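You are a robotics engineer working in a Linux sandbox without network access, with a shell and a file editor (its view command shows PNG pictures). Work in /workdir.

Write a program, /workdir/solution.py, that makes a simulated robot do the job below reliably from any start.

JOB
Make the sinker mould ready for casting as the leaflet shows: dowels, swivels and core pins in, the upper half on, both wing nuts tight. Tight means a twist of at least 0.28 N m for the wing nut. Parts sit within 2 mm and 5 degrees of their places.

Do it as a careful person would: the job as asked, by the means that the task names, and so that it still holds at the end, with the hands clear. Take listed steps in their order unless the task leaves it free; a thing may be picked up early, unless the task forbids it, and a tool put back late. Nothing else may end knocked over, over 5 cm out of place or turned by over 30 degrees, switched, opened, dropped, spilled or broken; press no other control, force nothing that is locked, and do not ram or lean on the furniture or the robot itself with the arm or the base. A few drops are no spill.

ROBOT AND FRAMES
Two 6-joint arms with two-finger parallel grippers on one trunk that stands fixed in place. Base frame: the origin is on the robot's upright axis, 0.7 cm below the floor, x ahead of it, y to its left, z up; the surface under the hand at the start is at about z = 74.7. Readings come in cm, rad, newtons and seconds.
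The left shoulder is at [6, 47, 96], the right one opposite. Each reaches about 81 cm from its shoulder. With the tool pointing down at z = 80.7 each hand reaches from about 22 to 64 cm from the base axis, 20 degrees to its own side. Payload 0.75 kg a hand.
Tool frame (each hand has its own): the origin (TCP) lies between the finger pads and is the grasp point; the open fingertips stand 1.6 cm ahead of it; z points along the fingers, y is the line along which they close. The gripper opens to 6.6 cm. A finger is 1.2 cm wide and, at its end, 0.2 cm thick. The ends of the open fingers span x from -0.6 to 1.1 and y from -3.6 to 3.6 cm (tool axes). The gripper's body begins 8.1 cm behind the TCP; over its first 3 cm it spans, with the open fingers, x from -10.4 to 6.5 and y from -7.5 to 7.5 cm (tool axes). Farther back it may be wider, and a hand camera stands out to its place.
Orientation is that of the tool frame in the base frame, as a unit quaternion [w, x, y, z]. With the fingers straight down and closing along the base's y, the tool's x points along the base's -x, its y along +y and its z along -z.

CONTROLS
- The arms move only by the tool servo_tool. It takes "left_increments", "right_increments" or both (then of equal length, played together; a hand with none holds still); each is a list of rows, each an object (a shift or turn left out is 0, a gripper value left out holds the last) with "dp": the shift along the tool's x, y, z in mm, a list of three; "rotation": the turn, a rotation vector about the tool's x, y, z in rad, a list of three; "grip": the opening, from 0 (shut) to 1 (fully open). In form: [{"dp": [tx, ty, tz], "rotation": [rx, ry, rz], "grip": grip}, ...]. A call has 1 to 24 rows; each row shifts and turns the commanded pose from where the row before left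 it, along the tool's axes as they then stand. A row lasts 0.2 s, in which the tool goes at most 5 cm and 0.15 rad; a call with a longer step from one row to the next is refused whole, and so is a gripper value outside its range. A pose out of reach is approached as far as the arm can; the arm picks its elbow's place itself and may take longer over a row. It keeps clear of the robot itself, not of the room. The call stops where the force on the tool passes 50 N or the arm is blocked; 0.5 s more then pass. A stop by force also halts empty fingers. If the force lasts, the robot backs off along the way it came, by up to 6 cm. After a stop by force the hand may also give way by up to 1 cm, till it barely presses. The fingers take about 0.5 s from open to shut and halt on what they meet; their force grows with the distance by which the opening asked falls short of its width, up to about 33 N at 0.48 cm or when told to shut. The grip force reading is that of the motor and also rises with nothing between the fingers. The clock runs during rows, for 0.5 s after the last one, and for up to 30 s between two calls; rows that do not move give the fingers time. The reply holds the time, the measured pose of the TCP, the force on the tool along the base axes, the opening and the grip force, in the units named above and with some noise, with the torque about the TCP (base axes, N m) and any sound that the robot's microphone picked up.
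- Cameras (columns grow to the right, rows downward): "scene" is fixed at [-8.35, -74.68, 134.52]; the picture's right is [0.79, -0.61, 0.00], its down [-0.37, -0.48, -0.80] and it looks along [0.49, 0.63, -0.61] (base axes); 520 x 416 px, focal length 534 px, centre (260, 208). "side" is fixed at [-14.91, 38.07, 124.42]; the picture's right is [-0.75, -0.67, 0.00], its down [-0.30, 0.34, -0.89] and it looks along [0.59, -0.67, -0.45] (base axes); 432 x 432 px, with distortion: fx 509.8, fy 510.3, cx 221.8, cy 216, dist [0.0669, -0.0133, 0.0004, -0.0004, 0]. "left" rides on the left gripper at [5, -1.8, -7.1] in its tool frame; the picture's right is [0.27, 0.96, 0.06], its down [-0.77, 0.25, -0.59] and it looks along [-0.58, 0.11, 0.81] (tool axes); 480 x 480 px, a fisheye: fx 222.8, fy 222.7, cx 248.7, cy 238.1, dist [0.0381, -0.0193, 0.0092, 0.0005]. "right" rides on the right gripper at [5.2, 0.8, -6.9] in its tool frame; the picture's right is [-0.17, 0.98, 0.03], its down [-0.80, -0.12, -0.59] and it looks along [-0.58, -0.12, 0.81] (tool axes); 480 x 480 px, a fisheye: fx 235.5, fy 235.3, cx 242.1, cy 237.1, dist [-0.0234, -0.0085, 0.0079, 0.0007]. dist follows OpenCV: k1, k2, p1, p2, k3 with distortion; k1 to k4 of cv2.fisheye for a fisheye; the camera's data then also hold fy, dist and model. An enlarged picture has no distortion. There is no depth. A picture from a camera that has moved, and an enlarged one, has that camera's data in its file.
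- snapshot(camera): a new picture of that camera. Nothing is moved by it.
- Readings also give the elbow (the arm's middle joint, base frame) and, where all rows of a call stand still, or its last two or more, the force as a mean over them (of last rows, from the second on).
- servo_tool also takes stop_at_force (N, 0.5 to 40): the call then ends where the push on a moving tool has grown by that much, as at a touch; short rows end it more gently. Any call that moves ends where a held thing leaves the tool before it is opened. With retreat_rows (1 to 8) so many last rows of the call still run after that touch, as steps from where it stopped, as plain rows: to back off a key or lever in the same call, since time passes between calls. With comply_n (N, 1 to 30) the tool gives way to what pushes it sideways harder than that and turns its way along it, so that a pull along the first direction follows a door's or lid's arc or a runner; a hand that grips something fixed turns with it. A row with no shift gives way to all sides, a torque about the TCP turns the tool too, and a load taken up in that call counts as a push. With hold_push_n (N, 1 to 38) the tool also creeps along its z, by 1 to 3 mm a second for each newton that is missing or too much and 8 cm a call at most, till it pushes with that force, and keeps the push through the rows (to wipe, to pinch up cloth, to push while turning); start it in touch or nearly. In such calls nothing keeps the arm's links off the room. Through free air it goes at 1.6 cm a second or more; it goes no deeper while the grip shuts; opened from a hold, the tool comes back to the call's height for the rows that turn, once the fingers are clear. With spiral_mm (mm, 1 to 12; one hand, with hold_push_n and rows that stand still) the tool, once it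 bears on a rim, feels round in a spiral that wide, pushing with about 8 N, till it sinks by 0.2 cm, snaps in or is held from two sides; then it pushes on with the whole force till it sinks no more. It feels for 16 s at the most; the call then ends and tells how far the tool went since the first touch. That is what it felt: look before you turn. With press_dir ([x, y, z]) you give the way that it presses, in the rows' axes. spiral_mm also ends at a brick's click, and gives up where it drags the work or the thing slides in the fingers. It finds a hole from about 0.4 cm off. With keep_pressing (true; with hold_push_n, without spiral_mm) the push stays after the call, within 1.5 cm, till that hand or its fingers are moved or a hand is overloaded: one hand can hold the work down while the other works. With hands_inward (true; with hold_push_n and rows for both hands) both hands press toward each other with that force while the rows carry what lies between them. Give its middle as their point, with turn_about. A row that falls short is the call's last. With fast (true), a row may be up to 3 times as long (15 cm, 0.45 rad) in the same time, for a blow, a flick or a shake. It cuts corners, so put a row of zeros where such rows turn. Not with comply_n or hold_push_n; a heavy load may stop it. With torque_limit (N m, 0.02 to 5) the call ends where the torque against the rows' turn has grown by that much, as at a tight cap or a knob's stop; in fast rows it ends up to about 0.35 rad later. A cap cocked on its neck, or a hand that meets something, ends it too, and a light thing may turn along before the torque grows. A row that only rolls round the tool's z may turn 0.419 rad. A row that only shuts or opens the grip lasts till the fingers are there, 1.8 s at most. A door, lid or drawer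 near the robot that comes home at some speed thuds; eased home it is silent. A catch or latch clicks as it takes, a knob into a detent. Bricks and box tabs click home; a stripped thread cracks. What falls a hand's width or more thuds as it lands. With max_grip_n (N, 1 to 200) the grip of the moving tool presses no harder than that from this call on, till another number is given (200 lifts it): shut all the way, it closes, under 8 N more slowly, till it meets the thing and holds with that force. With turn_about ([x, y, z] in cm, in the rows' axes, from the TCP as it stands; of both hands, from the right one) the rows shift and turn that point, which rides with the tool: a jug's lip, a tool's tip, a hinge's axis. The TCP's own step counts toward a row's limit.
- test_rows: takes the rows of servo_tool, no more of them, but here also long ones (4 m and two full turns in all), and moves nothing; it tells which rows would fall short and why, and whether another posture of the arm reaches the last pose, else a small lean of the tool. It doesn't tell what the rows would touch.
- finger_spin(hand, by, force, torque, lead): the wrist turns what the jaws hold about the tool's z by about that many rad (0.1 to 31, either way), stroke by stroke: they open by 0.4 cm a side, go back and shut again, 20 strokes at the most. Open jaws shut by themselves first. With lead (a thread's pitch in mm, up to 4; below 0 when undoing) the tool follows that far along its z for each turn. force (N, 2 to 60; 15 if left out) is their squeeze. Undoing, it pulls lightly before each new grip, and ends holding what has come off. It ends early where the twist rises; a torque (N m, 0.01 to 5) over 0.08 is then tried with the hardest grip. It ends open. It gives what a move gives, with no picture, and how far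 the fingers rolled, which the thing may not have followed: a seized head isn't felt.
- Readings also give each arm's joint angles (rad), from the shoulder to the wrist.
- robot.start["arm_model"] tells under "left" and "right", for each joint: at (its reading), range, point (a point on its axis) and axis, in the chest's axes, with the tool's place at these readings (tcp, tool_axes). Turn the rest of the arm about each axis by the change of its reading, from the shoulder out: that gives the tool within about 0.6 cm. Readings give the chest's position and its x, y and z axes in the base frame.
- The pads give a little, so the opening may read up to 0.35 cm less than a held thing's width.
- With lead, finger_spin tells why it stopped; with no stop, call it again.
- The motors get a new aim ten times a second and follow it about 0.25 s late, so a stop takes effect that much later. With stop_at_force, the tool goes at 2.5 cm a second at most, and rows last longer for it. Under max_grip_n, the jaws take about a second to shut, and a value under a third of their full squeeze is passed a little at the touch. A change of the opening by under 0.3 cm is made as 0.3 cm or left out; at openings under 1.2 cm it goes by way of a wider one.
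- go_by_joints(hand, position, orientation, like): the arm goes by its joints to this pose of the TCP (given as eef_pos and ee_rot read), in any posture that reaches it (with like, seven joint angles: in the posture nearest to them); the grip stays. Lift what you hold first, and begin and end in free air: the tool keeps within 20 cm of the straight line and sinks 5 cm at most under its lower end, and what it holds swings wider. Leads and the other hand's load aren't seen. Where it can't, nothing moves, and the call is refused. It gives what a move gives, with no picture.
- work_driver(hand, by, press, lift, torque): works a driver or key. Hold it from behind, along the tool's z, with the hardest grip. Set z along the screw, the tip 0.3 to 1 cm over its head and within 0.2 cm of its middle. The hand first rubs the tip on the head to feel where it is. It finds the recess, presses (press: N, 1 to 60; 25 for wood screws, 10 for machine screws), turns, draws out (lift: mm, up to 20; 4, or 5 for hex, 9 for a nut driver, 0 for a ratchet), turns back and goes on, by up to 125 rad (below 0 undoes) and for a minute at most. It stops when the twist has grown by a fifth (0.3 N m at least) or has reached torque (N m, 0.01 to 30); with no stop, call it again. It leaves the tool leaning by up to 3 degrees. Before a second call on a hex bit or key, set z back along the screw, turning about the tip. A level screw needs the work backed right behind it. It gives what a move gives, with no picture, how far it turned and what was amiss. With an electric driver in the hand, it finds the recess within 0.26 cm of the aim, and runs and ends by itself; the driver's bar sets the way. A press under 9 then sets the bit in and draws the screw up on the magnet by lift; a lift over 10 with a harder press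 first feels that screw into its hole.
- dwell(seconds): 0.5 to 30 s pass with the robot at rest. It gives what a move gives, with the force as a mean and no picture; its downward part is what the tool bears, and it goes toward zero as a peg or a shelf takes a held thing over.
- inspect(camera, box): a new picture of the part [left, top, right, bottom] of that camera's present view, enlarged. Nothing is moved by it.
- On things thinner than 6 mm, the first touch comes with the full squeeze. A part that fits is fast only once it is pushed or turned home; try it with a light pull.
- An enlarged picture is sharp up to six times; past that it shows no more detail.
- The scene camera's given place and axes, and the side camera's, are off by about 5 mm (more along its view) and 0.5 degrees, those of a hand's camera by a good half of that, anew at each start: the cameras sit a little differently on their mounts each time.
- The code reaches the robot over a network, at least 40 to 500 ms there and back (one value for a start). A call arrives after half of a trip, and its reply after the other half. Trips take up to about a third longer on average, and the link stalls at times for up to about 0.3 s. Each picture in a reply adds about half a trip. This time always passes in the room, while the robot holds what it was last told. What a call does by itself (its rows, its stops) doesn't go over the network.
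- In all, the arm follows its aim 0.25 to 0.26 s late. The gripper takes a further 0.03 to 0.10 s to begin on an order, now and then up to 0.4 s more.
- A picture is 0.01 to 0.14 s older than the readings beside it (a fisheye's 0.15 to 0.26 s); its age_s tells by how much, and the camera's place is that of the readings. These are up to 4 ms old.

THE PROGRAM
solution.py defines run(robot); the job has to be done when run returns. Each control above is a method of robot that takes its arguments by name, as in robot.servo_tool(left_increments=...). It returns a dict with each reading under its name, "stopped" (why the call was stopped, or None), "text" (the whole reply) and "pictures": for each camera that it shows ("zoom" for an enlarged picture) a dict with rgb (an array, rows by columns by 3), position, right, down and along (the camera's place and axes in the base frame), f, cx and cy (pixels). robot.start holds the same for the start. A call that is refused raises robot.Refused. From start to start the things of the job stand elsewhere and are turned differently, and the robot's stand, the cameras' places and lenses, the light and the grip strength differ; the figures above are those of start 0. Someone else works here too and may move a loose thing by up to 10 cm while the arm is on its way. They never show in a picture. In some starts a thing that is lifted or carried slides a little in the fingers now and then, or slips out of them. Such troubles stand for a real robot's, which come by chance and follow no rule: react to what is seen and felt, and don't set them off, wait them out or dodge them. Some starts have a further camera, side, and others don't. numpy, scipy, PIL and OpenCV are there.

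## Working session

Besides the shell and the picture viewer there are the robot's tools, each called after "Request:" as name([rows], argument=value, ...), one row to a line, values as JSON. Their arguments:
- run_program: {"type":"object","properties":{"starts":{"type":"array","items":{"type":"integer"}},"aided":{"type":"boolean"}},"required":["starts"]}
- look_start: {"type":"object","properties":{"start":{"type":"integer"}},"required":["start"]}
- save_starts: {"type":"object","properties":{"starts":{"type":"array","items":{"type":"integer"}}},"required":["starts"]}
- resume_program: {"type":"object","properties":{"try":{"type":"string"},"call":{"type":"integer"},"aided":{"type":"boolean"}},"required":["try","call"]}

Start 0 reads:
time_s: 0.0
left_eef_pos: [35.12, 2.06, 101.35]
left_ee_rot: [-0.005, 0.003, 1.0, 0.008]
left_wrist_force: [-0.4, 0.3, -0.2]
left_moment: [-0.06, -0.01, 0.0]
left_finger_gap: 6.6
left_gripper_force: 0.0
left_joint angles: [0.997, 0.757, 0.0, 0.557, 0.0, 1.847, 0.99]
left_elbow: [19.59, 26.11, 113.7]
right_eef_pos: [37.19, -40.21, 108.67]
right_ee_rot: [-0.007, 0.0, 1.0, -0.003]
right_wrist_force: [-0.9, -0.4, 0.7]
right_moment: [0.01, -0.01, 0.01]
right_finger_gap: 6.6
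right_gripper_force: 0.0
right_joint angles: [0.216, -0.12, 0.0, 1.62, -0.002, 1.658, 0.215]
right_elbow: [8.2, -46.52, 126.49]
chest position: [0.01, -0.01, 96.01]
chest axes: [[1.0, 0.0, 0.0], [0.0, 1.0, 0.0], [0.0, 0.0, 1.0]]
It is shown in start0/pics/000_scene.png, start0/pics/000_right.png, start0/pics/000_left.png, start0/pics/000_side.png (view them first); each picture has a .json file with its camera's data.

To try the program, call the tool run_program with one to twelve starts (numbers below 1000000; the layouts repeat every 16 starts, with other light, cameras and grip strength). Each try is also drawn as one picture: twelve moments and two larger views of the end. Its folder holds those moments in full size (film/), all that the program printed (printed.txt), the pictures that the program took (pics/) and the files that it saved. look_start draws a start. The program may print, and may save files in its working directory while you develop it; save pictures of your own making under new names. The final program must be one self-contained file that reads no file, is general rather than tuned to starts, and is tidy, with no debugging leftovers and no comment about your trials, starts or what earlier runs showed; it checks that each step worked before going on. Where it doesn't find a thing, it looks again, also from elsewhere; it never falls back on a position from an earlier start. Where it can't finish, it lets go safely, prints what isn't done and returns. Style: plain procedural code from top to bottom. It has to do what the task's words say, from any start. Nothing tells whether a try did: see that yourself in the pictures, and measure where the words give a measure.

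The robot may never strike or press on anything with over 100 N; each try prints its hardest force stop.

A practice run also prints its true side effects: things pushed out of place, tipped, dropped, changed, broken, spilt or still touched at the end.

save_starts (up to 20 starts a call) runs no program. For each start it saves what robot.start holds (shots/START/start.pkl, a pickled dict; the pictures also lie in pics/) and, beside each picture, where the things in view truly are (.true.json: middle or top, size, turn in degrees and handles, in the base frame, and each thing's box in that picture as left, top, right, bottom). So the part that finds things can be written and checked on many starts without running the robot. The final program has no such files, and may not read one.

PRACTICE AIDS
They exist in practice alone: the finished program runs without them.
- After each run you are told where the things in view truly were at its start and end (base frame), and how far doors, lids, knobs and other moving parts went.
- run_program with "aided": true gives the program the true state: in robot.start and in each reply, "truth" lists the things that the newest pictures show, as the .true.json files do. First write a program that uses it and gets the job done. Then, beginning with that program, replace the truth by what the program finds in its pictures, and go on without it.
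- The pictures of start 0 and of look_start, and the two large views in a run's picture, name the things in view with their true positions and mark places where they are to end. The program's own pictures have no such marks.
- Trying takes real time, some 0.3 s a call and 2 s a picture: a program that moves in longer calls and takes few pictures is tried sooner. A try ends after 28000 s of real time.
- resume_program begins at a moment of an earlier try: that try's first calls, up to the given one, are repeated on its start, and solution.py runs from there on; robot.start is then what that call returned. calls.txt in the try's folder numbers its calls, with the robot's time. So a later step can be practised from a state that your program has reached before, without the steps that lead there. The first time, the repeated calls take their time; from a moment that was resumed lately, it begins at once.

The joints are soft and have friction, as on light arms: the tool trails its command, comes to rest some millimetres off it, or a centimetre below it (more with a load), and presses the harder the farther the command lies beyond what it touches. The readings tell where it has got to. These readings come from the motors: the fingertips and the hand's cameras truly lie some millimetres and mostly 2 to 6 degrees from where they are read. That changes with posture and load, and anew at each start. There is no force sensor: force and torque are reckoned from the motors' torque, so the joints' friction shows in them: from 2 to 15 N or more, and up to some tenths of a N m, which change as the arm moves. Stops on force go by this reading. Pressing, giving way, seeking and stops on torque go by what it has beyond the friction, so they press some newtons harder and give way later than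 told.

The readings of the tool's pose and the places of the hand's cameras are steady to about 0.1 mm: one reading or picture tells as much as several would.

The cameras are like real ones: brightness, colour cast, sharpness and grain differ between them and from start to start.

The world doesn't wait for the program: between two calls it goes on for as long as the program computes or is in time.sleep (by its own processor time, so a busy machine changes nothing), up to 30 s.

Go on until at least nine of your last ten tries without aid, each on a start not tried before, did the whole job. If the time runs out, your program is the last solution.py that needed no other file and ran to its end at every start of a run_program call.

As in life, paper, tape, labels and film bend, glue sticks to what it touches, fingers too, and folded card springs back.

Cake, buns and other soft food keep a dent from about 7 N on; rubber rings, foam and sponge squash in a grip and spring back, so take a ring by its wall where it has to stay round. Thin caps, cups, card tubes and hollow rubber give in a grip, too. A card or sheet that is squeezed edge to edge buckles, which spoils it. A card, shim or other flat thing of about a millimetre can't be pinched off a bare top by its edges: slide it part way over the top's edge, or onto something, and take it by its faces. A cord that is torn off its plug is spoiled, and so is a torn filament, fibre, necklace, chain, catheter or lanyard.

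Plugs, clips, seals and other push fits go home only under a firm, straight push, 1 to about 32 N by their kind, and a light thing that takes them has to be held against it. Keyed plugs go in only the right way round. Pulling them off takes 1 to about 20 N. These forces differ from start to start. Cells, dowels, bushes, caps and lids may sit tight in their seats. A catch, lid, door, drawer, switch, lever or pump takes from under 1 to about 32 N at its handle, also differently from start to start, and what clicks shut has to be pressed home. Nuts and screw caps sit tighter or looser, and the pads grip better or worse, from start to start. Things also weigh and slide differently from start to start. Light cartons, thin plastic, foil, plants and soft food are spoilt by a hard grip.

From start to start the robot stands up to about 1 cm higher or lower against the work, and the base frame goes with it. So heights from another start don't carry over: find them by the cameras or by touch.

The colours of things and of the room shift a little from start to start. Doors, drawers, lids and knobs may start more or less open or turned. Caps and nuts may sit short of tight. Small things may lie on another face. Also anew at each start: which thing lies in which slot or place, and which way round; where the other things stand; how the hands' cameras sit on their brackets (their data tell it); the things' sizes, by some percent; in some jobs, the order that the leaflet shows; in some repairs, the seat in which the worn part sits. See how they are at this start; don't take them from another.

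```bash
cd /workdir && ls -laR . | head -50 && cat start0/pics/*.json
```

```text
.:
total 16
drwxr-xr-x  4 agent agent 4096 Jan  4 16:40 .
drwxr-xr-x 22 root  root  4096 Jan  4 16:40 ..
drwxr-xr-x  2 agent agent 4096 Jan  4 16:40 pics
drwxr-xr-x  3 agent agent 4096 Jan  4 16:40 start0

./pics:
total 8
drwxr-xr-x 2 agent agent 4096 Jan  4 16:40 .
drwxr-xr-x 4 agent agent 4096 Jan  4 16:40 ..

./start0:
total 12
drwxr-xr-x 3 agent agent 4096 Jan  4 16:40 .
drwxr-xr-x 4 agent agent 4096 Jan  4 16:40 ..
drwxr-xr-x 2 agent agent 4096 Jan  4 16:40 pics

./start0/pics:
total 1320
drwxr-xr-x 2 agent agent   4096 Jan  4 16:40 .
drwxr-xr-x 3 agent agent   4096 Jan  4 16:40 ..
-rw-r--r-- 1 agent agent    269 Jan  1  1970 000_left.json
-rw-r--r-- 1 agent agent 285330 Jan  1  1970 000_left.png
-rw-r--r-- 1 agent agent    275 Jan  1  1970 000_right.json
-rw-r--r-- 1 agent agent 364470 Jan  1  1970 000_right.png
-rw-r--r-- 1 agent agent    197 Jan  1  1970 000_scene.json
-rw-r--r-- 1 agent agent 390763 Jan  1  1970 000_scene.png
-rw-r--r-- 1 agent agent    276 Jan  1  1970 000_side.json
-rw-r--r-- 1 agent agent 281498 Jan  1  1970 000_side.png
{"position": [30.3, 0.06, 108.64], "right": [-0.261, 0.9644, -0.0434], "down": [0.7754, 0.2361, 0.5857], "along": [0.575, 0.1192, -0.8094], "f": 222.8, "cx": 248.7, "cy": 238.1, "fy": 222.7, "dist": [0.0381, -0.0193, 0.0092, 0.0005], "model": "fisheye", "age_s": 0.189}{"position": [32.09, -39.36, 115.48], "right": [0.1713, 0.9846, -0.0336], "down": [0.8064, -0.1206, 0.5789], "along": [0.566, -0.1263, -0.8147], "f": 235.5, "cx": 242.1, "cy": 237.1, "fy": 235.3, "dist": [-0.0234, -0.0085, 0.0079, 0.0007], "model": "fisheye", "age_s": 0.215}{"position": [-8.35, -74.68, 134.52], "right": [0.7914, -0.6114, 0.0], "down": [-0.3702, -0.4791, -0.7959],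 "along": [0.4866, 0.6298, -0.6055], "f": 534.5, "cx": 260.0, "cy": 208.0, "age_s": 0.029}{"position": [-14.91, 38.07, 124.42], "right": [-0.7466, -0.6652, 0.0], "down": [-0.3024, 0.3394, -0.8907], "along": [0.5926, -0.665, -0.4545], "f": 509.8, "cx": 221.8, "cy": 216.0, "fy": 510.3, "dist": [0.0669, -0.0133, 0.0004, -0.0004, 0], "model": "radial", "age_s": 0.039}
```

View /workdir/start0/pics/000_scene.png

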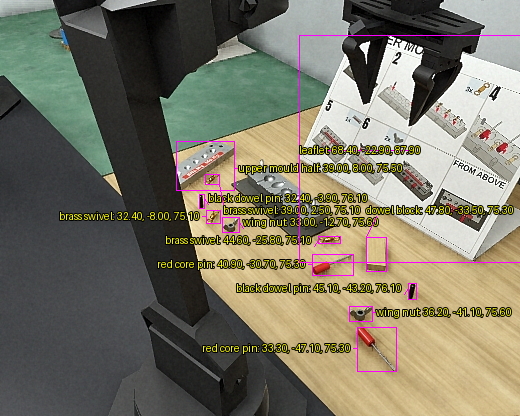

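View /workdir/start0/pics/000_right.png

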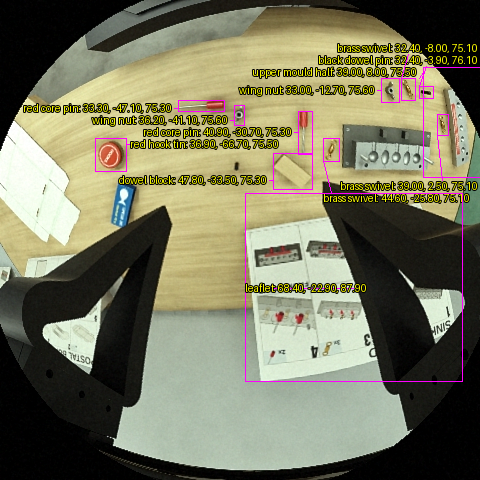

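View /workdir/start0/pics/000_left.png

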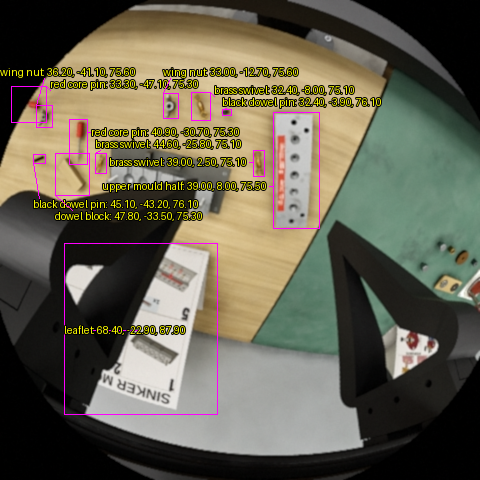

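View /workdir/start0/pics/000_side.png

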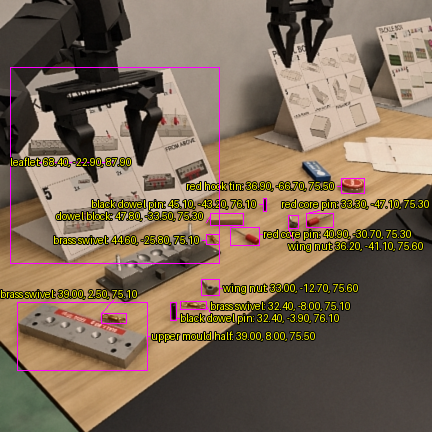

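Request:
save_starts(starts=[0,1,2,3,4,5,6,7,8,9,10,11,12,13,14,15])

```text
shots/0: start.pkl, pics/000_scene.true.json, pics/000_right.true.json, pics/000_left.true.json, pics/000_side.true.json
shots/1: start.pkl, pics/000_scene.true.json, pics/000_right.true.json, pics/000_left.true.json, pics/000_side.true.json
shots/2: start.pkl, pics/000_scene.true.json, pics/000_right.true.json, pics/000_left.true.json, pics/000_side.true.json
shots/3: start.pkl, pics/000_scene.true.json, pics/000_right.true.json, pics/000_left.true.json, pics/000_side.true.json
shots/4: start.pkl, pics/000_scene.true.json, pics/000_right.true.json, pics/000_left.true.json, pics/000_side.true.json
shots/5: start.pkl, pics/000_scene.true.json, pics/000_right.true.json, pics/000_left.true.json, pics/000_side.true.json
shots/6: start.pkl, pics/000_scene.true.json, pics/000_right.true.json, pics/000_left.true.json, pics/000_side.true.json
shots/7: start.pkl, pics/000_scene.true.json, pics/000_right.true.json, pics/000_left.true.json, pics/000_side.true.json
shots/8: start.pkl, pics/000_scene.true.json, pics/000_right.true.json, pics/000_left.true.json, pics/000_side.true.json
shots/9: start.pkl, pics/000_scene.true.json, pics/000_right.true.json, pics/000_left.true.json, pics/000_side.true.json
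shots/10: start.pkl, pics/000_scene.true.json, pics/000_right.true.json, pics/000_left.true.json, pics/000_side.true.json
shots/11: start.pkl, pics/000_scene.true.json, pics/000_right.true.json, pics/000_left.true.json, pics/000_side.true.json
shots/12: start.pkl, pics/000_scene.true.json, pics/000_right.true.json, pics/000_left.true.json, pics/000_side.true.json
shots/13: start.pkl, pics/000_scene.true.json, pics/000_right.true.json, pics/000_left.true.json, pics/000_side.true.json
shots/14: start.pkl, pics/000_scene.true.json, pics/000_right.true.json, pics/000_left.true.json, pics/000_side.true.json
shots/15: start.pkl, pics/000_scene.true.json, pics/000_right.true.json, pics/000_left.true.json, pics/000_side.true.json
```

```bash
cd /workdir && ls -R shots | head -40; cat shots/0/pics/*scene*.true.json; nproc; free -g; python3 -c "import cv2, scipy, numpy; print(cv2.__version__, scipy.__version__, numpy.__version__)"; pip list 2>/dev/null | head -60
```

```text
shots:
0
1
10
11
12
13
14
15
2
3
4
5
6
7
8
9

shots/0:
pics
start.pkl

shots/0/pics:
000_left.json
000_left.png
000_left.true.json
000_right.json
000_right.png
000_right.true.json
000_scene.json
000_scene.png
000_scene.true.json
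000_side.json
000_side.png
000_side.true.json

shots/1:
pics
start.pkl

{"time_s": 0.0, "things": [{"name": "upper mould half", "centre": [39.0, 8.0, 75.5], "size": [18.4, 5.3, 1.7], "yaw": 17.0, "tilt": 0, "foot_top_z": [74.7, 76.4], "box": [176, 141, 234, 190]}, {"name": "black dowel pin", "centre": [32.4, -3.9, 76.1], "size": [0.8, 0.8, 2.8], "yaw": -64.0, "tilt": 0, "foot_top_z": [74.7, 77.5], "box": [199, 194, 204, 208]}, {"name": "black dowel pin", "centre": [45.1, -43.2, 76.1], "size": [0.8, 0.8, 2.8], "yaw": -10.0, "tilt": 0, "foot_top_z": [74.7, 77.5], "box": [408, 283, 416, 299]}, {"name": "brass swivel", "centre": [32.4, -8.0, 75.1], "size": [1.2, 4.1, 0.8], "yaw": 121.0, "tilt": 0, "foot_top_z": [74.7, 75.5], "box": [206, 210, 220, 223]}, {"name": "brass swivel", "centre": [39.0, 2.5, 75.1], "size": [1.2, 4.1, 0.8], "yaw": -68.0, "tilt": 0, "foot_top_z": [74.7, 75.5], "box": [205, 174, 219, 184]}, {"name": "brass swivel", "centre": [44.6, -25.8, 75.1], "size": [1.2, 4.1, 0.8], "yaw": 66.0, "tilt": 0, "foot_top_z": [74.7, 75.5], "box": [318, 236, 340, 243]}, {"name": "red core pin", "centre": [40.9, -30.7, 75.3], "size": [1.3, 7.8, 1.3], "yaw": -97.0, "tilt": 0, "foot_top_z": [74.7, 76.0], "box": [312, 254, 353, 275]}, {"name": "red core pin", "centre": [33.3, -47.1, 75.3], "size": [1.3, 7.8, 1.3], "yaw": 170.0, "tilt": 0, "foot_top_z": [74.7, 76.0], "box": [357, 327, 396, 371]}, {"name": "wing nut", "centre": [33.0, -12.7, 75.6], "size": [3.6, 1.6, 1.9], "yaw": 6.0, "tilt": 0, "foot_top_z": [74.7, 76.5], "box": [222, 217, 239, 232]}, {"name": "wing nut", "centre": [36.2, -41.1, 75.6], "size": [3.6, 1.6, 1.9], "yaw": 156.0, "tilt": 0, "foot_top_z": [74.7, 76.5], "box": [349, 306, 372, 321]}, {"name": "dowel block", "centre": [47.8, -33.5, 75.3], "size": [6.8,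 3.0, 1.3], "yaw": -137.0, "tilt": 180, "foot_top_z": [74.7, 76.0], "box": [366, 237, 386, 271]}, {"name": "red hook tin", "centre": [36.9, -66.7, 75.5], "size": [5.4, 5.4, 1.7], "yaw": -58.0, "tilt": 0, "foot_top_z": [74.7, 76.4]}, {"name": "leaflet", "centre": [68.4, -22.9, 87.9], "size": [42.0, 19.3, 26.5], "yaw": -88.0, "tilt": 0, "foot_top_z": [74.7, 101.2], "box": [299, 35, 520, 262]}]}2
               total        used        free      shared  buff/cache   available
Mem:               3           0           3           0           0           3
Swap:              0           0           0
4.12.0 1.16.1 2.3.5
```

```bash
cd /workdir && python3 -c "
import pickle
d=pickle.load(open('shots/0/start.pkl','rb'))
for k,v in d.items():
    if k=='pictures':
        for c,p in v.items(): print(c,{a:(b if a!='rgb' else b.shape) for a,b in p.items()})
    else: print(k,v)
"; python3 --version; which gcc g++ cc; python3 -c "import torch" ; python3 -c "import sklearn"; python3 -c "import matplotlib; print(matplotlib.__version__)"; python3 -c "import mujoco"; python3 -c "import numba"
```

```text
stopped None
text time_s: 0.0
left_eef_pos: [35.12, 2.06, 101.35]
left_ee_rot: [-0.005, 0.003, 1.0, 0.008]
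left_wrist_force: [-0.4, 0.3, -0.2]
left_moment: [-0.06, -0.01, 0.0]
left_finger_gap: 6.6
left_gripper_force: 0.0
left_joint angles: [0.997, 0.757, 0.0, 0.557, 0.0, 1.847, 0.99]
left_elbow: [19.59, 26.11, 113.7]
right_eef_pos: [37.19, -40.21, 108.67]
right_ee_rot: [-0.007, 0.0, 1.0, -0.003]
right_wrist_force: [-0.9, -0.4, 0.7]
right_moment: [0.01, -0.01, 0.01]
right_finger_gap: 6.6
right_gripper_force: 0.0
right_joint angles: [0.216, -0.12, 0.0, 1.62, -0.002, 1.658, 0.215]
right_elbow: [8.2, -46.52, 126.49]
chest position: [0.01, -0.01, 96.01]
chest axes: [[1.0, 0.0, 0.0], [0.0, 1.0, 0.0], [0.0, 0.0, 1.0]]
time_s 0.0
left_eef_pos [35.12, 2.06, 101.35]
left_ee_rot [-0.005, 0.003, 1.0, 0.008]
left_wrist_force [-0.4, 0.3, -0.2]
left_moment [-0.06, -0.01, 0.0]
left_finger_gap 6.6
left_gripper_force 0.0
left_joint angles [0.997, 0.757, 0.0, 0.557, 0.0, 1.847, 0.99]
left_elbow [19.59, 26.11, 113.7]
right_eef_pos [37.19, -40.21, 108.67]
right_ee_rot [-0.007, 0.0, 1.0, -0.003]
right_wrist_force [-0.9, -0.4, 0.7]
right_moment [0.01, -0.01, 0.01]
right_finger_gap 6.6
right_gripper_force 0.0
right_joint angles [0.216, -0.12, 0.0, 1.62, -0.002, 1.658, 0.215]
right_elbow [8.2, -46.52, 126.49]
chest position [0.01, -0.01, 96.01]
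chest axes [[1.0, 0.0, 0.0], [0.0, 1.0, 0.0], [0.0, 0.0, 1.0]]
scene {'position': array([ -8.35, -74.68, 134.52]), 'right': array([ 0.7914, -0.6114,  0.    ]), 'down': array([-0.3702, -0.4791, -0.7959]), 'along': array([ 0.4866,  0.6298, -0.6055]), 'f': 534.5, 'cx': 260.0, 'cy': 208.0, 'age_s': 0.029, 'rgb': (416, 520, 3)}
right {'position': array([ 32.09, -39.36, 115.48]), 'right': array([ 0.1713,  0.9846, -0.0336]), 'down': array([ 0.8064, -0.1206,  0.5789]), 'along': array([ 0.566 , -0.1263, -0.8147]), 'f': 235.5, 'cx': 242.1, 'cy': 237.1, 'fy': 235.3, 'dist': array([-0.0234, -0.0085,  0.0079,  0.0007]), 'model': 'fisheye', 'age_s': 0.215, 'rgb': (480, 480, 3)}
left {'position': array([3.0300e+01, 6.0000e-02, 1.0864e+02]), 'right': array([-0.261 ,  0.9644, -0.0434]), 'down': array([0.7754, 0.2361, 0.5857]), 'along': array([ 0.575 ,  0.1192, -0.8094]), 'f': 222.8, 'cx': 248.7, 'cy': 238.1, 'fy': 222.7, 'dist': array([ 0.0381, -0.0193,  0.0092,  0.0005]), 'model': 'fisheye', 'age_s': 0.189, 'rgb': (480, 480, 3)}
side {'position': array([-14.91,  38.07, 124.42]), 'right': array([-0.7466, -0.6652,  0.    ]), 'down': array([-0.3024,  0.3394, -0.8907]), 'along': array([ 0.5926, -0.665 , -0.4545]), 'f': 509.8, 'cx': 221.8, 'cy': 216.0, 'fy': 510.3, 'dist': array([ 0.0669, -0.0133,  0.0004, -0.0004,  0.    ]), 'model': 'radial', 'age_s': 0.039, 'rgb': (432, 432, 3)}
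arm_model {'left': {'at': [0.99588, 0.75677, 0.0, 0.55728, 0.00035, 1.84691, 0.9896], 'range': [[-3.05433, 3.05433], [-1.81514, 1.22173], [0.0, 0.0], [0.03491, 3.10669], [-3.05433, 3.05433], [-1.8326, 2.19911], [-3.05433, 3.05433]], 'point': [[6.0, 47.0, -4.8], [6.0, 47.0, 0.0], [6.0, 47.0, 0.0], [19.56, 26.08, 17.72], [30.07, 9.84, 22.8], [35.33, 1.73, 25.34], [35.22, 1.9, 14.86]], 'axis': [[0.0, 0.0, -1.0], [0.8392, 0.5438, 0.0], [0.0, 0.0, 0.0], [0.8392, 0.5438, 0.0], [-0.526, 0.8118, -0.2538], [0.8393, 0.5437, -0.0004], [0.011, -0.0162, 0.9998]], 'slides': [False, False, False, False, False, False, False], 'tcp': [35.12, 2.05, 5.37], 'tool_axes': [[-0.9999, 0.0055, 0.0103], [0.0057, 0.9999, 0.0161], [-0.0102, 0.0162, -0.9998]]}, 'right': {'at': [0.21642, -0.12113, 0.0, 1.62054, -0.00244, 1.65736, 0.21537], 'range': [[-3.05433, 3.05433], [-1.81514, 1.22173], [0.0, 0.0], [0.03491, 3.10669], [-3.05433, 3.05433], [-1.8326, 2.19911], [-3.05433, 3.05433]], 'point': [[6.0, -47.0, -4.81], [6.0, -47.0, 0.0], [6.0, -47.0, 0.0], [8.23, -46.51, 30.5], [27.72, -42.23, 31.93], [37.46, -40.08, 32.64], [37.31, -40.14, 22.17]], 'axis': [[0.0, 0.0, 1.0], [-0.2147, 0.9767, 0.0], [0.0, 0.0, 0.0], [-0.2147, 0.9767, 0.0], [0.9742, 0.2142, 0.0714], [-0.2146, 0.9767, -0.0024], [-0.0142, -0.0056, -0.9999]], 'slides': [False, False, False, False, False, False, False], 'tcp': [37.18, -40.2, 12.67], 'tool_axes': [[-0.9999, 0.0001, 0.0134], [0.0, 1.0, -0.0056], [-0.0134, -0.0056, -0.9999]]}}
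Python 3.13.15which: no gcc in (/usr/local/sbin:/usr/local/bin:/usr/sbin:/usr/bin:/sbin:/bin)
which: no g++ in (/usr/local/sbin:/usr/local/bin:/usr/sbin:/usr/bin:/sbin:/bin)
which: no cc in (/usr/local/sbin:/usr/local/bin:/usr/sbin:/usr/bin:/sbin:/bin)
Traceback (most recent call last):
  File "<string>", line 1, in <module>
    import torch
ModuleNotFoundError: No module named 'torch'
Traceback (most recent call last):
  File "<string>", line 1, in <module>
    import sklearn
ModuleNotFoundError: No module named 'sklearn'
Traceback (most recent call last):
  File "<string>", line 1, in <module>
    import matplotlib; print(matplotlib.__version__)
    ^^^^^^^^^^^^^^^^^
ModuleNotFoundError: No module named 'matplotlib'
Traceback (most recent call last):
  File "<string>", line 1, in <module>
    import numba
ModuleNotFoundError: No module named 'numba'
```

```bash
cd /workdir && python3 -c "
import json,glob,pickle
for s in range(16):
    seen={}
    for f in glob.glob(f'shots/{s}/pics/*.true.json'):
        for t in json.load(open(f))['things']:
            seen[(t['name'],tuple(t.get('centre',t.get('top',[]))))]=t
    d=pickle.load(open(f'shots/{s}/start.pkl','rb'))
    print('---',s,d['left_eef_pos'],d['right_eef_pos'],list(d['pictures']), d['pictures']['scene']['position'])
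    for k in sorted(seen):
        t=seen[k]; print('  ',{a:b for a,b in t.items() if a!='box'}.values())
" | sed 's/dict_values//'
```

```text
--- 0 [35.12, 2.06, 101.35] [37.19, -40.21, 108.67] ['scene', 'right', 'left', 'side'] [ -8.35 -74.68 134.52]
   (['black dowel pin', [32.4, -3.9, 76.1], [0.8, 0.8, 2.8], -64.0, 0, [74.7, 77.5]])
   (['black dowel pin', [45.1, -43.2, 76.1], [0.8, 0.8, 2.8], -10.0, 0, [74.7, 77.5]])
   (['brass swivel', [32.4, -8.0, 75.1], [1.2, 4.1, 0.8], 121.0, 0, [74.7, 75.5]])
   (['brass swivel', [39.0, 2.5, 75.1], [1.2, 4.1, 0.8], -68.0, 0, [74.7, 75.5]])
   (['brass swivel', [44.6, -25.8, 75.1], [1.2, 4.1, 0.8], 66.0, 0, [74.7, 75.5]])
   (['dowel block', [47.8, -33.5, 75.3], [6.8, 3.0, 1.3], -137.0, 180, [74.7, 76.0]])
   (['leaflet', [68.4, -22.9, 87.9], [42.0, 19.3, 26.5], -88.0, 0, [74.7, 101.2]])
   (['red core pin', [33.3, -47.1, 75.3], [1.3, 7.8, 1.3], 170.0, 0, [74.7, 76.0]])
   (['red core pin', [40.9, -30.7, 75.3], [1.3, 7.8, 1.3], -97.0, 0, [74.7, 76.0]])
   (['red hook tin', [36.9, -66.7, 75.5], [5.4, 5.4, 1.7], -58.0, 0, [74.7, 76.4]])
   (['upper mould half', [39.0, 8.0, 75.5], [18.4, 5.3, 1.7], 17.0, 0, [74.7, 76.4]])
   (['wing nut', [33.0, -12.7, 75.6], [3.6, 1.6, 1.9], 6.0, 0, [74.7, 76.5]])
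   (['wing nut', [36.2, -41.1, 75.6], [3.6, 1.6, 1.9], 156.0, 0, [74.7, 76.5]])
--- 1 [30.83, 17.24, 105.83] [34.01, -9.01, 97.77] ['scene', 'right', 'left', 'side'] [ 71.88 -29.22 163.01]
   (['black dowel pin', [29.5, 25.8, 76.0], [0.8, 0.8, 2.9], -149.0, 0, [74.6, 77.5]])
   (['black dowel pin', [37.5, -16.1, 76.0], [0.8, 0.8, 2.9], -177.0, 0, [74.6, 77.5]])
   (['blue jig pack', [41.8, -42.8, 75.4], [11.7, 4.2, 1.6], -36.0, 0, [74.6, 76.2]])
   (['brass swivel', [32.1, 15.1, 75.0], [1.3, 4.3, 0.8], -137.0, 0, [74.6, 75.4]])
   (['brass swivel', [34.5, 8.6, 75.0], [1.3, 4.3, 0.8], 48.0, 0, [74.6, 75.4]])
   (['brass swivel', [52.8, 9.9, 75.0], [1.3, 4.3, 0.8], -31.0, 0, [74.6, 75.4]])
   (['dowel block', [48.2, -13.0, 75.3], [7.0, 3.1, 1.4], -70.0, 0, [74.6, 75.9]])
   (['leaflet', [67.2, 0.5, 87.8], [42.0, 19.3, 26.5], -92.0, 0, [74.6, 101.1]])
   (['red core pin', [32.1, -15.1, 75.3], [1.4, 8.1, 1.4], 118.0, 0, [74.6, 75.9]])
   (['red core pin', [51.7, -22.4, 75.3], [1.4, 8.1, 1.4], -15.0, 0, [74.6, 75.9]])
   (['upper mould half', [46.9, 29.6, 75.5], [19.2, 5.5, 1.8], -49.0, 0, [74.6, 76.3]])
   (['wing nut', [31.8, -8.7, 75.6], [3.7, 1.7, 2.0], -87.0, 0, [74.6, 76.5]])
   (['wing nut', [42.8, -25.5, 75.6], [3.7, 1.7, 2.0], 86.0, 0, [74.6, 76.5]])
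--- 2 [38.18, 16.58, 97.92] [33.71, -10.24, 102.7] ['scene', 'right', 'left', 'side'] [ 16.8  -64.04 148.4 ]
   (['black dowel pin', [34.4, 0.8, 76.1], [0.9, 0.9, 3.2], -138.0, 0, [74.5, 77.7]])
   (['black dowel pin', [60.7, 3.3, 76.1], [0.9, 0.9, 3.2], 48.0, 0, [74.5, 77.7]])
   (['brass swivel', [32.8, -14.5, 74.9], [1.4, 4.7, 0.9], -60.0, 0, [74.5, 75.4]])
   (['brass swivel', [34.1, 14.8, 74.9], [1.4, 4.7, 0.9], 138.0, 0, [74.5, 75.4]])
   (['brass swivel', [36.3, -2.9, 74.9], [1.4, 4.7, 0.9], -79.0, 0, [74.5, 75.4]])
   (['dowel block', [54.6, -18.6, 75.2], [7.7, 3.4, 1.5], -125.0, 0, [74.5, 76.0]])
   (['leaflet', [77.2, 3.5, 87.7], [42.0, 19.3, 26.5], -81.0, 0, [74.5, 101.0]])
   (['red core pin', [35.3, -29.4, 75.2], [1.5, 8.8, 1.5], 178.0, 0, [74.5, 75.9]])
   (['red core pin', [45.3, -14.0, 75.2], [1.5, 8.8, 1.5], 77.0, 0, [74.5, 75.9]])
   (['upper mould half', [48.6, 26.4, 75.4], [20.9, 6.0, 1.9], -140.0, 0, [74.5, 76.4]])
   (['wing nut', [38.2, 2.2, 75.5], [4.0, 1.8, 2.1], 166.0, 0, [74.5, 76.6]])
   (['wing nut', [42.5, 5.2, 75.5], [4.0, 1.8, 2.1], -115.0, 0, [74.5, 76.6]])
--- 3 [37.37, 18.44, 99.37] [32.97, -12.39, 98.91] ['scene', 'right', 'left', 'side'] [ 70.38 -59.17 157.85]
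   (['black dowel pin', [44.9, 7.4, 75.1], [0.8, 0.8, 2.9], -118.0, 0, [73.6, 76.5]])
   (['black dowel pin', [54.2, -8.2, 75.6], [0.8, 0.8, 2.9], -140.0, 0, [74.2, 77.1]])
   (['brass swivel', [37.8, 19.4, 74.0], [1.3, 4.3, 0.9], -158.0, 0, [73.6, 74.4]])
   (['brass swivel', [46.0, 14.1, 74.0], [1.3, 4.3, 0.9], 4.0, 0, [73.6, 74.4]])
   (['brass swivel', [59.4, 16.4, 74.0], [1.3, 4.3, 0.9], 116.0, 0, [73.6, 74.4]])
   (['dowel block', [58.9, -17.6, 74.3], [7.1, 3.1, 1.4], -92.0, 0, [73.6, 75.0]])
   (['red core pin', [46.0, -17.4, 74.3], [1.4, 8.1, 1.4], 97.0, 0, [73.6, 74.9]])
   (['red core pin', [67.1, -31.4, 74.3], [1.4, 8.1, 1.4], -178.0, 0, [73.6, 74.9]])
   (['upper mould half', [52.2, 28.9, 74.5], [19.2, 5.5, 1.8], 14.0, 0, [73.6, 75.3]])
   (['wing nut', [40.9, -4.4, 74.6], [3.7, 1.7, 2.0], 148.0, 0, [73.6, 75.5]])
   (['wing nut', [42.4, -10.8, 74.6], [3.7, 1.7, 2.0], 57.0, 0, [73.6, 75.5]])
--- 4 [28.06, 6.55, 104.59] [34.24, -23.86, 106.61] ['scene', 'right', 'left', 'side'] [ 17.79  54.06 138.02]
   (['black dowel pin', [28.5, 4.1, 76.2], [0.8, 0.8, 3.0], 68.0, 0, [74.7, 77.8]])
   (['black dowel pin', [48.0, -12.4, 76.8], [0.8, 0.8, 3.0], 20.0, 0, [75.3, 78.4]])
   (['brass swivel', [36.8, -25.2, 75.2], [1.3, 4.4, 0.9], -114.0, 0, [74.7, 75.6]])
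   (['brass swivel', [49.1, -31.2, 75.2], [1.3, 4.4, 0.9], -14.0, 0, [74.7, 75.6]])
   (['brass swivel', [57.3, -9.1, 75.2], [1.3, 4.4, 0.9], -16.0, 0, [74.7, 75.6]])
   (['dowel block', [54.3, -25.6, 75.4], [7.3, 3.2, 1.4], -30.0, 0, [74.7, 76.1]])
   (['red core pin', [31.3, -2.0, 75.4], [1.4, 8.4, 1.4], 27.0, 0, [74.7, 76.1]])
   (['red core pin', [37.1, -15.6, 75.4], [1.4, 8.4, 1.4], 164.0, 0, [74.7, 76.1]])
   (['upper mould half', [42.2, 12.6, 75.6], [19.8, 5.7, 1.8], 2.0, 0, [74.7, 76.5]])
   (['wing nut', [42.9, 0.3, 75.7], [3.8, 1.7, 2.0], -80.0, 0, [74.7, 76.7]])
   (['wing nut', [43.9, -8.9, 75.7], [3.8, 1.7, 2.0], 122.0, 0, [74.7, 76.7]])
--- 5 [31.54, 15.85, 104.52] [31.24, -16.47, 107.47] ['scene', 'right', 'left', 'side'] [-18.73  36.63 138.28]
   (['black dowel pin', [38.8, -2.2, 76.1], [0.8, 0.8, 2.9], 74.0, 0, [74.7, 77.5]])
   (['black dowel pin', [45.6, -11.8, 76.1], [0.8, 0.8, 2.9], 77.0, 0, [74.7, 77.5]])
   (['brass swivel', [27.3, -0.2, 75.1], [1.2, 4.2, 0.8], -55.0, 0, [74.7, 75.5]])
   (['brass swivel', [29.7, 13.6, 75.1], [1.2, 4.2, 0.8], 80.0, 0, [74.7, 75.5]])
   (['brass swivel', [57.2, 6.7, 75.1], [1.2, 4.2, 0.8], 128.0, 0, [74.7, 75.5]])
   (['dowel block', [52.5, -17.9, 75.3], [6.9, 3.0, 1.3], -76.0, 180, [74.7, 76.0]])
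   (['red core pin', [35.7, -11.1, 75.3], [1.3, 7.9, 1.3], 135.0, 0, [74.7, 76.0]])
   (['red core pin', [36.5, -31.1, 75.3], [1.3, 7.9, 1.3], -159.0, 0, [74.7, 76.0]])
   (['upper mould half', [43.0, 20.7, 75.5], [18.7, 5.3, 1.7], 6.0, 0, [74.7, 76.4]])
   (['wing nut', [31.2, 3.8, 75.6], [3.6, 1.6, 1.9], -134.0, 0, [74.7, 76.6]])
   (['wing nut', [52.2, 13.8, 75.6], [3.6, 1.6, 1.9], 131.0, 0, [74.7, 76.6]])
--- 6 [34.4, 7.66, 103.4] [35.15, -31.6, 104.91] ['scene', 'right', 'left', 'side'] [ 29.88  87.08 167.95]
   (['black dowel pin', [41.9, -12.9, 74.8], [0.8, 0.8, 3.1], -3.0, 0, [73.3, 76.4]])
   (['black dowel pin', [60.3, -28.9, 74.8], [0.8, 0.8, 3.1], 151.0, 0, [73.3, 76.4]])
   (['brass swivel', [28.4, -21.2, 73.7], [1.3, 4.5, 0.9], -73.0, 0, [73.3, 74.2]])
   (['brass swivel', [58.2, -22.2, 73.7], [1.3, 4.5, 0.9], 140.0, 0, [73.3, 74.2]])
   (['brass swivel', [61.2, -35.7, 73.7], [1.3, 4.5, 0.9], -136.0, 0, [73.3, 74.2]])
   (['dowel block', [51.5, -31.0, 74.0], [7.4, 3.3, 1.4], -53.0, 0, [73.3, 74.7]])
   (['red core pin', [38.0, -19.0, 74.0], [1.4, 8.6, 1.4], -131.0, 0, [73.3, 74.7]])
   (['red core pin', [44.7, -7.7, 74.0], [1.4, 8.6, 1.4], -115.0, 0, [73.3, 74.8]])
   (['red hook tin', [25.1, -57.6, 74.1], [4.9, 4.9, 1.6], -57.0, 0, [73.3, 74.9]])
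   (['upper mould half', [46.8, 10.3, 74.2], [20.3, 5.8, 1.9], -11.0, 0, [73.3, 75.1]])
   (['wing nut', [30.3, -16.6, 74.3], [3.9, 1.8, 2.1], 163.0, 0, [73.3, 75.3]])
   (['wing nut', [31.0, -5.4, 74.3], [3.9, 1.8, 2.1], -104.0, 0, [73.3, 75.3]])
--- 7 [34.85, 4.97, 96.45] [35.1, -28.01, 102.56] ['scene', 'right', 'left', 'side'] [ -3.18 -85.23 148.58]
   (['black dowel pin', [31.9, -35.3, 74.7], [0.8, 0.8, 3.2], 159.0, 0, [73.1, 76.3]])
   (['black dowel pin', [43.3, -26.1, 75.3], [0.8, 0.8, 3.2], 73.0, 0, [73.7, 76.9]])
   (['brass swivel', [30.0, -24.1, 73.6], [1.4, 4.6, 0.9], -149.0, 0, [73.1, 74.0]])
   (['brass swivel', [32.6, -3.3, 73.6], [1.4, 4.6, 0.9], -69.0, 0, [73.1, 74.0]])
   (['brass swivel', [38.5, -52.4, 73.6], [1.4, 4.6, 0.9], 16.0, 0, [73.1, 74.0]])
   (['dowel block', [45.3, -43.3, 73.8], [7.6, 3.4, 1.5], -147.0, 0, [73.1, 74.6]])
   (['leaflet', [74.7, -26.7, 86.4], [42.0, 19.3, 26.5], -106.0, 0, [73.1, 99.6]])
   (['red core pin', [30.6, -61.7, 73.8], [1.5, 8.8, 1.5], 139.0, 0, [73.1, 74.6]])
   (['red core pin', [35.1, -19.4, 73.8], [1.5, 8.8, 1.5], 149.0, 0, [73.1, 74.6]])
   (['silver thumb nut', [55.1, 34.0, 74.0], [1.9, 1.9, 1.9], -162.0, 0, [73.1, 75.0]])
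   (['silver thumb nut', [62.8, 31.3, 74.0], [1.9, 1.9, 1.9], -79.0, 0, [73.1, 75.0]])
   (['upper mould half', [46.9, 3.9, 74.1], [20.7, 5.9, 1.9], 94.0, 0, [73.1, 75.0]])
   (['wing nut', [40.4, -10.8, 74.2], [4.0, 1.8, 2.1], 61.0, 0, [73.1, 75.2]])
   (['wing nut', [59.3, -15.5, 74.2], [4.0, 1.8, 2.1], 83.0, 0, [73.1, 75.2]])
--- 8 [32.14, 14.62, 101.8] [36.22, -20.75, 102.49] ['scene', 'right', 'left', 'side'] [ 26.57  69.63 134.05]
   (['black dowel pin', [39.8, -5.0, 74.7], [0.8, 0.8, 2.9], -135.0, 0, [73.3, 76.2]])
   (['black dowel pin', [41.2, 2.8, 74.7], [0.8, 0.8, 2.9], -54.0, 0, [73.3, 76.2]])
   (['brass swivel', [39.4, 10.8, 73.7], [1.2, 4.2, 0.8], 14.0, 0, [73.3, 74.1]])
   (['brass swivel', [39.8, -8.1, 73.7], [1.2, 4.2, 0.8], 73.0, 0, [73.3, 74.1]])
   (['brass swivel', [61.2, 4.2, 73.7], [1.2, 4.2, 0.8], 158.0, 0, [73.3, 74.1]])
   (['dowel block', [54.1, -18.5, 74.8], [6.9, 3.1, 1.3], -94.0, 90, [73.3, 76.3]])
   (['red core pin', [31.5, -20.1, 73.9], [1.3, 8.0, 1.3], 144.0, 0, [73.3, 74.6]])
   (['red core pin', [44.0, -23.0, 73.9], [1.3, 8.0, 1.3], -157.0, 0, [73.3, 74.6]])
   (['red hook tin', [31.7, -52.7, 74.1], [5.4, 5.4, 1.7], -96.0, 0, [73.3, 75.0]])
   (['upper mould half', [57.2, 22.7, 74.1], [18.8, 5.4, 1.7], -10.0, 0, [73.3, 75.0]])
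   (['wing nut', [42.9, -15.9, 74.2], [3.6, 1.6, 1.9], 55.0, 0, [73.3, 75.2]])
   (['wing nut', [48.6, -14.8, 74.2], [3.6, 1.6, 1.9], 76.0, 0, [73.3, 75.2]])
--- 9 [44.07, 27.36, 99.04] [35.06, -2.88, 100.63] ['scene', 'right', 'left', 'side'] [ 26.96 -52.62 155.36]
   (['black dowel pin', [32.2, -9.0, 74.7], [0.8, 0.8, 2.9], 55.0, 0, [73.2, 76.1]])
   (['black dowel pin', [49.3, 17.4, 74.7], [0.8, 0.8, 2.9], -126.0, 0, [73.2, 76.1]])
   (['brass swivel', [36.2, -16.1, 73.6], [1.2, 4.2, 0.8], -139.0, 0, [73.2, 74.1]])
   (['brass swivel', [36.7, -23.7, 73.6], [1.2, 4.2, 0.8], 42.0, 0, [73.2, 74.1]])
   (['brass swivel', [51.2, 6.3, 73.6], [1.2, 4.2, 0.8], 85.0, 0, [73.2, 74.1]])
   (['dowel block', [47.7, -9.1, 73.9], [7.0, 3.1, 1.4], -133.0, 0, [73.2, 74.6]])
   (['leaflet', [65.8, 17.1, 86.5], [42.0, 19.3, 26.5], -79.0, 0, [73.2, 99.8]])
   (['red core pin', [25.4, 5.9, 73.9], [1.4, 8.0, 1.4], -146.0, 0, [73.2, 74.6]])
   (['red core pin', [29.2, -18.2, 73.9], [1.4, 8.0, 1.4], -84.0, 0, [73.2, 74.6]])
   (['upper mould half', [25.4, 33.2, 74.1], [19.0, 5.4, 1.7], -58.0, 0, [73.2, 75.0]])
   (['wing nut', [23.8, -5.8, 74.2], [3.7, 1.6, 1.9], -93.0, 0, [73.2, 75.2]])
   (['wing nut', [55.5, -17.1, 74.2], [3.7, 1.6, 1.9], 171.0, 0, [73.2, 75.2]])
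--- 10 [36.3, 20.57, 99.03] [39.17, -14.09, 96.08] ['scene', 'right', 'left', 'side'] [  4.12 100.07 149.08]
   (['black dowel pin', [25.8, -15.2, 74.4], [0.7, 0.7, 2.8], 16.0, 0, [73.0, 75.8]])
   (['black dowel pin', [47.3, 8.7, 75.0], [0.7, 0.7, 2.8], 169.0, 0, [73.6, 76.4]])
   (['brass swivel', [38.3, 0.6, 73.4], [1.2, 4.0, 0.8], -95.0, 0, [73.0, 73.8]])
   (['brass swivel', [43.4, 8.3, 73.4], [1.2, 4.0, 0.8], -163.0, 0, [73.0, 73.8]])
   (['brass swivel', [56.6, 8.4, 73.4], [1.2, 4.0, 0.8], 124.0, 0, [73.0, 73.8]])
   (['dowel block', [49.9, -17.4, 73.7], [6.7, 3.0, 1.3], -78.0, 0, [73.0, 74.3]])
   (['leaflet', [71.4, -9.5, 86.3], [42.0, 19.3, 26.5], -90.0, 0, [73.0, 99.6]])
   (['red core pin', [30.9, 8.4, 73.7], [1.3, 7.7, 1.3], 20.0, 0, [73.0, 74.3]])
   (['red core pin', [37.4, -25.6, 73.7], [1.3, 7.7, 1.3], 156.0, 0, [73.0, 74.3]])
   (['red hook tin', [29.4, -44.5, 73.9], [5.4, 5.4, 1.8], -154.0, 0, [73.0, 74.9]])
   (['upper mould half', [48.8, 24.9, 73.9], [18.1, 5.2, 1.7], 74.0, 0, [73.0, 74.7]])
   (['wing nut', [39.3, 14.2, 74.0], [3.5, 1.6, 1.8], -21.0, 0, [73.0, 74.9]])
   (['wing nut', [39.6, -10.0, 74.0], [3.5, 1.6, 1.8], 44.0, 0, [73.0, 74.9]])
--- 11 [39.13, 33.76, 106.66] [28.7, -3.21, 105.92] ['scene', 'right', 'left', 'side'] [ 32.48 -64.54 138.13]
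   (['black dowel pin', [33.0, -0.2, 75.5], [0.8, 0.8, 3.1], -73.0, 0, [73.9, 77.1]])
   (['black dowel pin', [34.3, 16.3, 76.1], [0.8, 0.8, 3.1], -10.0, 0, [74.6, 77.7]])
   (['brass swivel', [24.9, 34.7, 74.4], [1.3, 4.6, 0.9], 135.0, 0, [73.9, 74.8]])
   (['brass swivel', [26.0, -2.7, 74.4], [1.3, 4.6, 0.9], -12.0, 0, [73.9, 74.8]])
   (['brass swivel', [39.1, -4.1, 74.4], [1.3, 4.6, 0.9], 127.0, 0, [73.9, 74.8]])
   (['dowel block', [47.2, -3.3, 74.7], [7.5, 3.4, 1.5], -56.0, 180, [73.9, 75.4]])
   (['leaflet', [64.1, 8.1, 87.2], [42.0, 19.3, 26.5], -77.0, 0, [73.9, 100.5]])
   (['red core pin', [38.4, -22.5, 74.7], [1.5, 8.7, 1.5], 121.0, 0, [73.9, 75.4]])
   (['red core pin', [47.9, -18.7, 74.7], [1.5, 8.7, 1.5], 167.0, 0, [73.9, 75.4]])
   (['upper mould half', [39.0, 36.6, 74.9], [20.5, 5.9, 1.9], 149.0, 0, [73.9, 75.8]])
   (['wing nut', [30.0, 23.6, 75.0], [4.0, 1.8, 2.1], 137.0, 0, [73.9, 76.0]])
   (['wing nut', [46.0, 11.5, 75.0], [4.0, 1.8, 2.1], 82.0, 0, [73.9, 76.0]])
--- 12 [32.92, 12.67, 102.66] [35.53, -21.83, 100.13] ['scene', 'right', 'left', 'side'] [ 29.13  90.79 163.39]
   (['black dowel pin', [30.8, -10.8, 74.8], [0.8, 0.8, 3.0], 111.0, 0, [73.3, 76.3]])
   (['black dowel pin', [51.3, -32.6, 74.8], [0.8, 0.8, 3.0], 49.0, 0, [73.3, 76.3]])
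   (['brass swivel', [59.1, -7.0, 73.8], [1.3, 4.3, 0.9], -17.0, 0, [73.3, 74.2]])
   (['brass swivel', [59.7, -12.7, 73.8], [1.3, 4.3, 0.9], -158.0, 0, [73.3, 74.2]])
   (['brass swivel', [60.6, -18.8, 73.8], [1.3, 4.3, 0.9], -73.0, 0, [73.3, 74.2]])
   (['dowel block', [53.1, -24.3, 74.0], [7.1, 3.2, 1.4], -51.0, 0, [73.3, 74.7]])
   (['red core pin', [33.9, -30.4, 74.0], [1.4, 8.2, 1.4], 67.0, 0, [73.3, 74.7]])
   (['red core pin', [45.3, -18.2, 74.0], [1.4, 8.2, 1.4], -17.0, 0, [73.3, 74.7]])
   (['red hook tin', [28.8, -52.7, 74.2], [5.0, 5.0, 1.8], -148.0, 0, [73.3, 75.1]])
   (['upper mould half', [50.4, 19.2, 74.2], [19.4, 5.6, 1.8], -13.0, 0, [73.4, 75.1]])
   (['wing nut', [43.6, 12.6, 74.3], [3.8, 1.7, 2.0], 73.0, 0, [73.3, 75.3]])
   (['wing nut', [61.2, 2.0, 74.3], [3.8, 1.7, 2.0], -91.0, 0, [73.3, 75.3]])
--- 13 [33.67, 10.49, 104.17] [30.03, -18.56, 108.26] ['scene', 'right', 'left', 'side'] [  8.56 -77.56 143.57]
   (['black dowel pin', [31.6, 2.2, 75.4], [0.8, 0.8, 2.9], -99.0, 0, [73.9, 76.8]])
   (['black dowel pin', [33.8, -11.7, 75.4], [0.8, 0.8, 2.9], 43.0, 0, [73.9, 76.8]])
   (['brass swivel', [39.5, -16.7, 74.3], [1.2, 4.2, 0.8], -137.0, 0, [73.9, 74.8]])
   (['brass swivel', [39.9, -24.1, 74.3], [1.2, 4.2, 0.8], -103.0, 0, [73.9, 74.8]])
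   (['brass swivel', [50.9, 0.0, 74.3], [1.2, 4.2, 0.8], 169.0, 0, [73.9, 74.8]])
   (['dowel block', [47.0, -16.2, 74.6], [6.9, 3.1, 1.3], -39.0, 0, [73.9, 75.3]])
   (['leaflet', [67.9, 7.0, 87.2], [42.0, 19.3, 26.5], -88.0, 0, [73.9, 100.5]])
   (['red core pin', [25.6, -5.9, 74.6], [1.3, 8.0, 1.3], -80.0, 0, [73.9, 75.3]])
   (['red core pin', [32.2, -32.8, 74.6], [1.3, 8.0, 1.3], 21.0, 0, [73.9, 75.3]])
   (['upper mould half', [24.0, 4.9, 74.8], [18.8, 5.4, 1.7], 55.0, 0, [73.9, 75.6]])
   (['wing nut', [35.7, -18.1, 74.9], [3.7, 1.6, 1.9], 93.0, 0, [73.9, 75.8]])
   (['wing nut', [46.0, 7.9, 74.9], [3.7, 1.6, 1.9], -133.0, 0, [73.9, 75.8]])
--- 14 [28.09, 6.65, 105.7] [34.62, -23.33, 108.91] ['scene', 'right', 'left', 'side'] [ 28.44 -67.46 138.31]
   (['black dowel pin', [38.7, -30.4, 74.6], [0.9, 0.9, 3.2], -115.0, 0, [73.0, 76.2]])
   (['black dowel pin', [50.8, -14.0, 74.6], [0.9, 0.9, 3.2], -165.0, 0, [73.0, 76.2]])
   (['brass swivel', [31.8, -2.4, 73.5], [1.4, 4.7, 0.9], 165.0, 0, [73.0, 73.9]])
   (['brass swivel', [36.8, -16.2, 73.5], [1.4, 4.7, 0.9], -76.0, 0, [73.0, 73.9]])
   (['brass swivel', [39.2, 8.1, 73.5], [1.4, 4.7, 0.9], 98.0, 0, [73.0, 73.9]])
   (['dowel block', [54.6, -19.4, 73.8], [7.8, 3.4, 1.5], 132.0, 180, [73.0, 74.5]])
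   (['red core pin', [44.1, -27.8, 73.8], [1.5, 8.9, 1.5], 73.0, 0, [73.0, 74.5]])
   (['red core pin', [56.9, 1.7, 73.8], [1.5, 8.9, 1.5], -172.0, 0, [73.0, 74.5]])
   (['upper mould half', [55.8, 24.7, 74.0], [21.1, 6.0, 1.9], -100.0, 0, [73.0, 74.9]])
   (['wing nut', [40.1, -2.5, 74.1], [4.1, 1.8, 2.2], 138.0, 0, [73.0, 75.2]])
   (['wing nut', [44.2, -15.9, 74.1], [4.1, 1.8, 2.2], 43.0, 0, [73.0, 75.2]])
--- 15 [27.47, 8.91, 105.3] [32.68, -13.12, 100.16] ['scene', 'right', 'left', 'side'] [ 11.36  68.25 147.39]
   (['black dowel pin', [29.9, 5.4, 76.0], [0.8, 0.8, 3.1], 163.0, 0, [74.4, 77.5]])
   (['black dowel pin', [37.1, 5.4, 76.0], [0.8, 0.8, 3.1], 0.0, 0, [74.4, 77.5]])
   (['blue jig pack', [37.3, -49.4, 75.4], [11.6, 4.2, 1.8], -51.0, 0, [74.4, 76.3]])
   (['brass swivel', [29.0, -7.8, 74.9], [1.3, 4.5, 0.9], -156.0, 0, [74.4, 75.3]])
   (['brass swivel', [30.4, 22.2, 74.9], [1.3, 4.5, 0.9], -66.0, 0, [74.4, 75.3]])
   (['brass swivel', [38.5, 16.6, 74.9], [1.3, 4.5, 0.9], -128.0, 0, [74.4, 75.3]])
   (['dowel block', [43.5, -16.2, 75.2], [7.4, 3.3, 1.4], -151.0, 0, [74.4, 75.9]])
   (['leaflet', [70.2, 5.0, 87.7], [42.0, 19.3, 26.5], -94.0, 0, [74.4, 101.0]])
   (['red core pin', [34.6, -9.3, 75.2], [1.4, 8.5, 1.4], 7.0, 0, [74.4, 75.9]])
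   (['red core pin', [45.9, -28.3, 75.2], [1.4, 8.5, 1.4], -138.0, 0, [74.4, 75.9]])
   (['red hook tin', [25.7, -43.1, 75.3], [5.4, 5.4, 1.8], -66.0, 0, [74.4, 76.2]])
   (['upper mould half', [49.6, 26.1, 75.4], [20.1, 5.7, 1.8], -35.0, 0, [74.4, 76.3]])
   (['wing nut', [47.9, -2.1, 75.5], [3.9, 1.7, 2.0], 60.0, 0, [74.4, 76.5]])
   (['wing nut', [53.4, 12.5, 75.5], [3.9, 1.7, 2.0], -87.0, 0, [74.4, 76.5]])
```

```bash
cd /workdir && mkdir -p tmp && cat > mont.py <<'E'
import sys,cv2,numpy as np
def mont(files,out,cols=4,size=None):
    ims=[cv2.imread(f) if isinstance(f,str) else f for f in files]
    if size: ims=[cv2.resize(i,(size,int(size*i.shape[0]/i.shape[1])),interpolation=cv2.INTER_AREA if size<i.shape[1] else cv2.INTER_CUBIC) for i in ims]
    h=max(i.shape[0] for i in ims); w=max(i.shape[1] for i in ims)
    rows=(len(ims)+cols-1)//cols
    M=np.zeros((rows*h,cols*w,3),np.uint8)
    for k,i in enumerate(ims):
        M[k//cols*h:k//cols*h+i.shape[0],k%cols*w:k%cols*w+i.shape[1]]=i
    cv2.imwrite(out,M)
if __name__=='__main__':
    mont(sys.argv[4:],sys.argv[1],int(sys.argv[2]),int(sys.argv[3]) or None)
E
python3 mont.py tmp/a.png 4 0 $(for i in 0 1 2 3 4 5 6 7 8 9 10 11 12 13 14 15; do echo shots/$i/pics/000_scene.png; done)
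python3 mont.py tmp/b.png 4 0 $(for i in 0 1 2 3 4 5 6 7 ; do echo shots/$i/pics/000_right.png shots/$i/pics/000_left.png; done)
```

```text
(no output)
```

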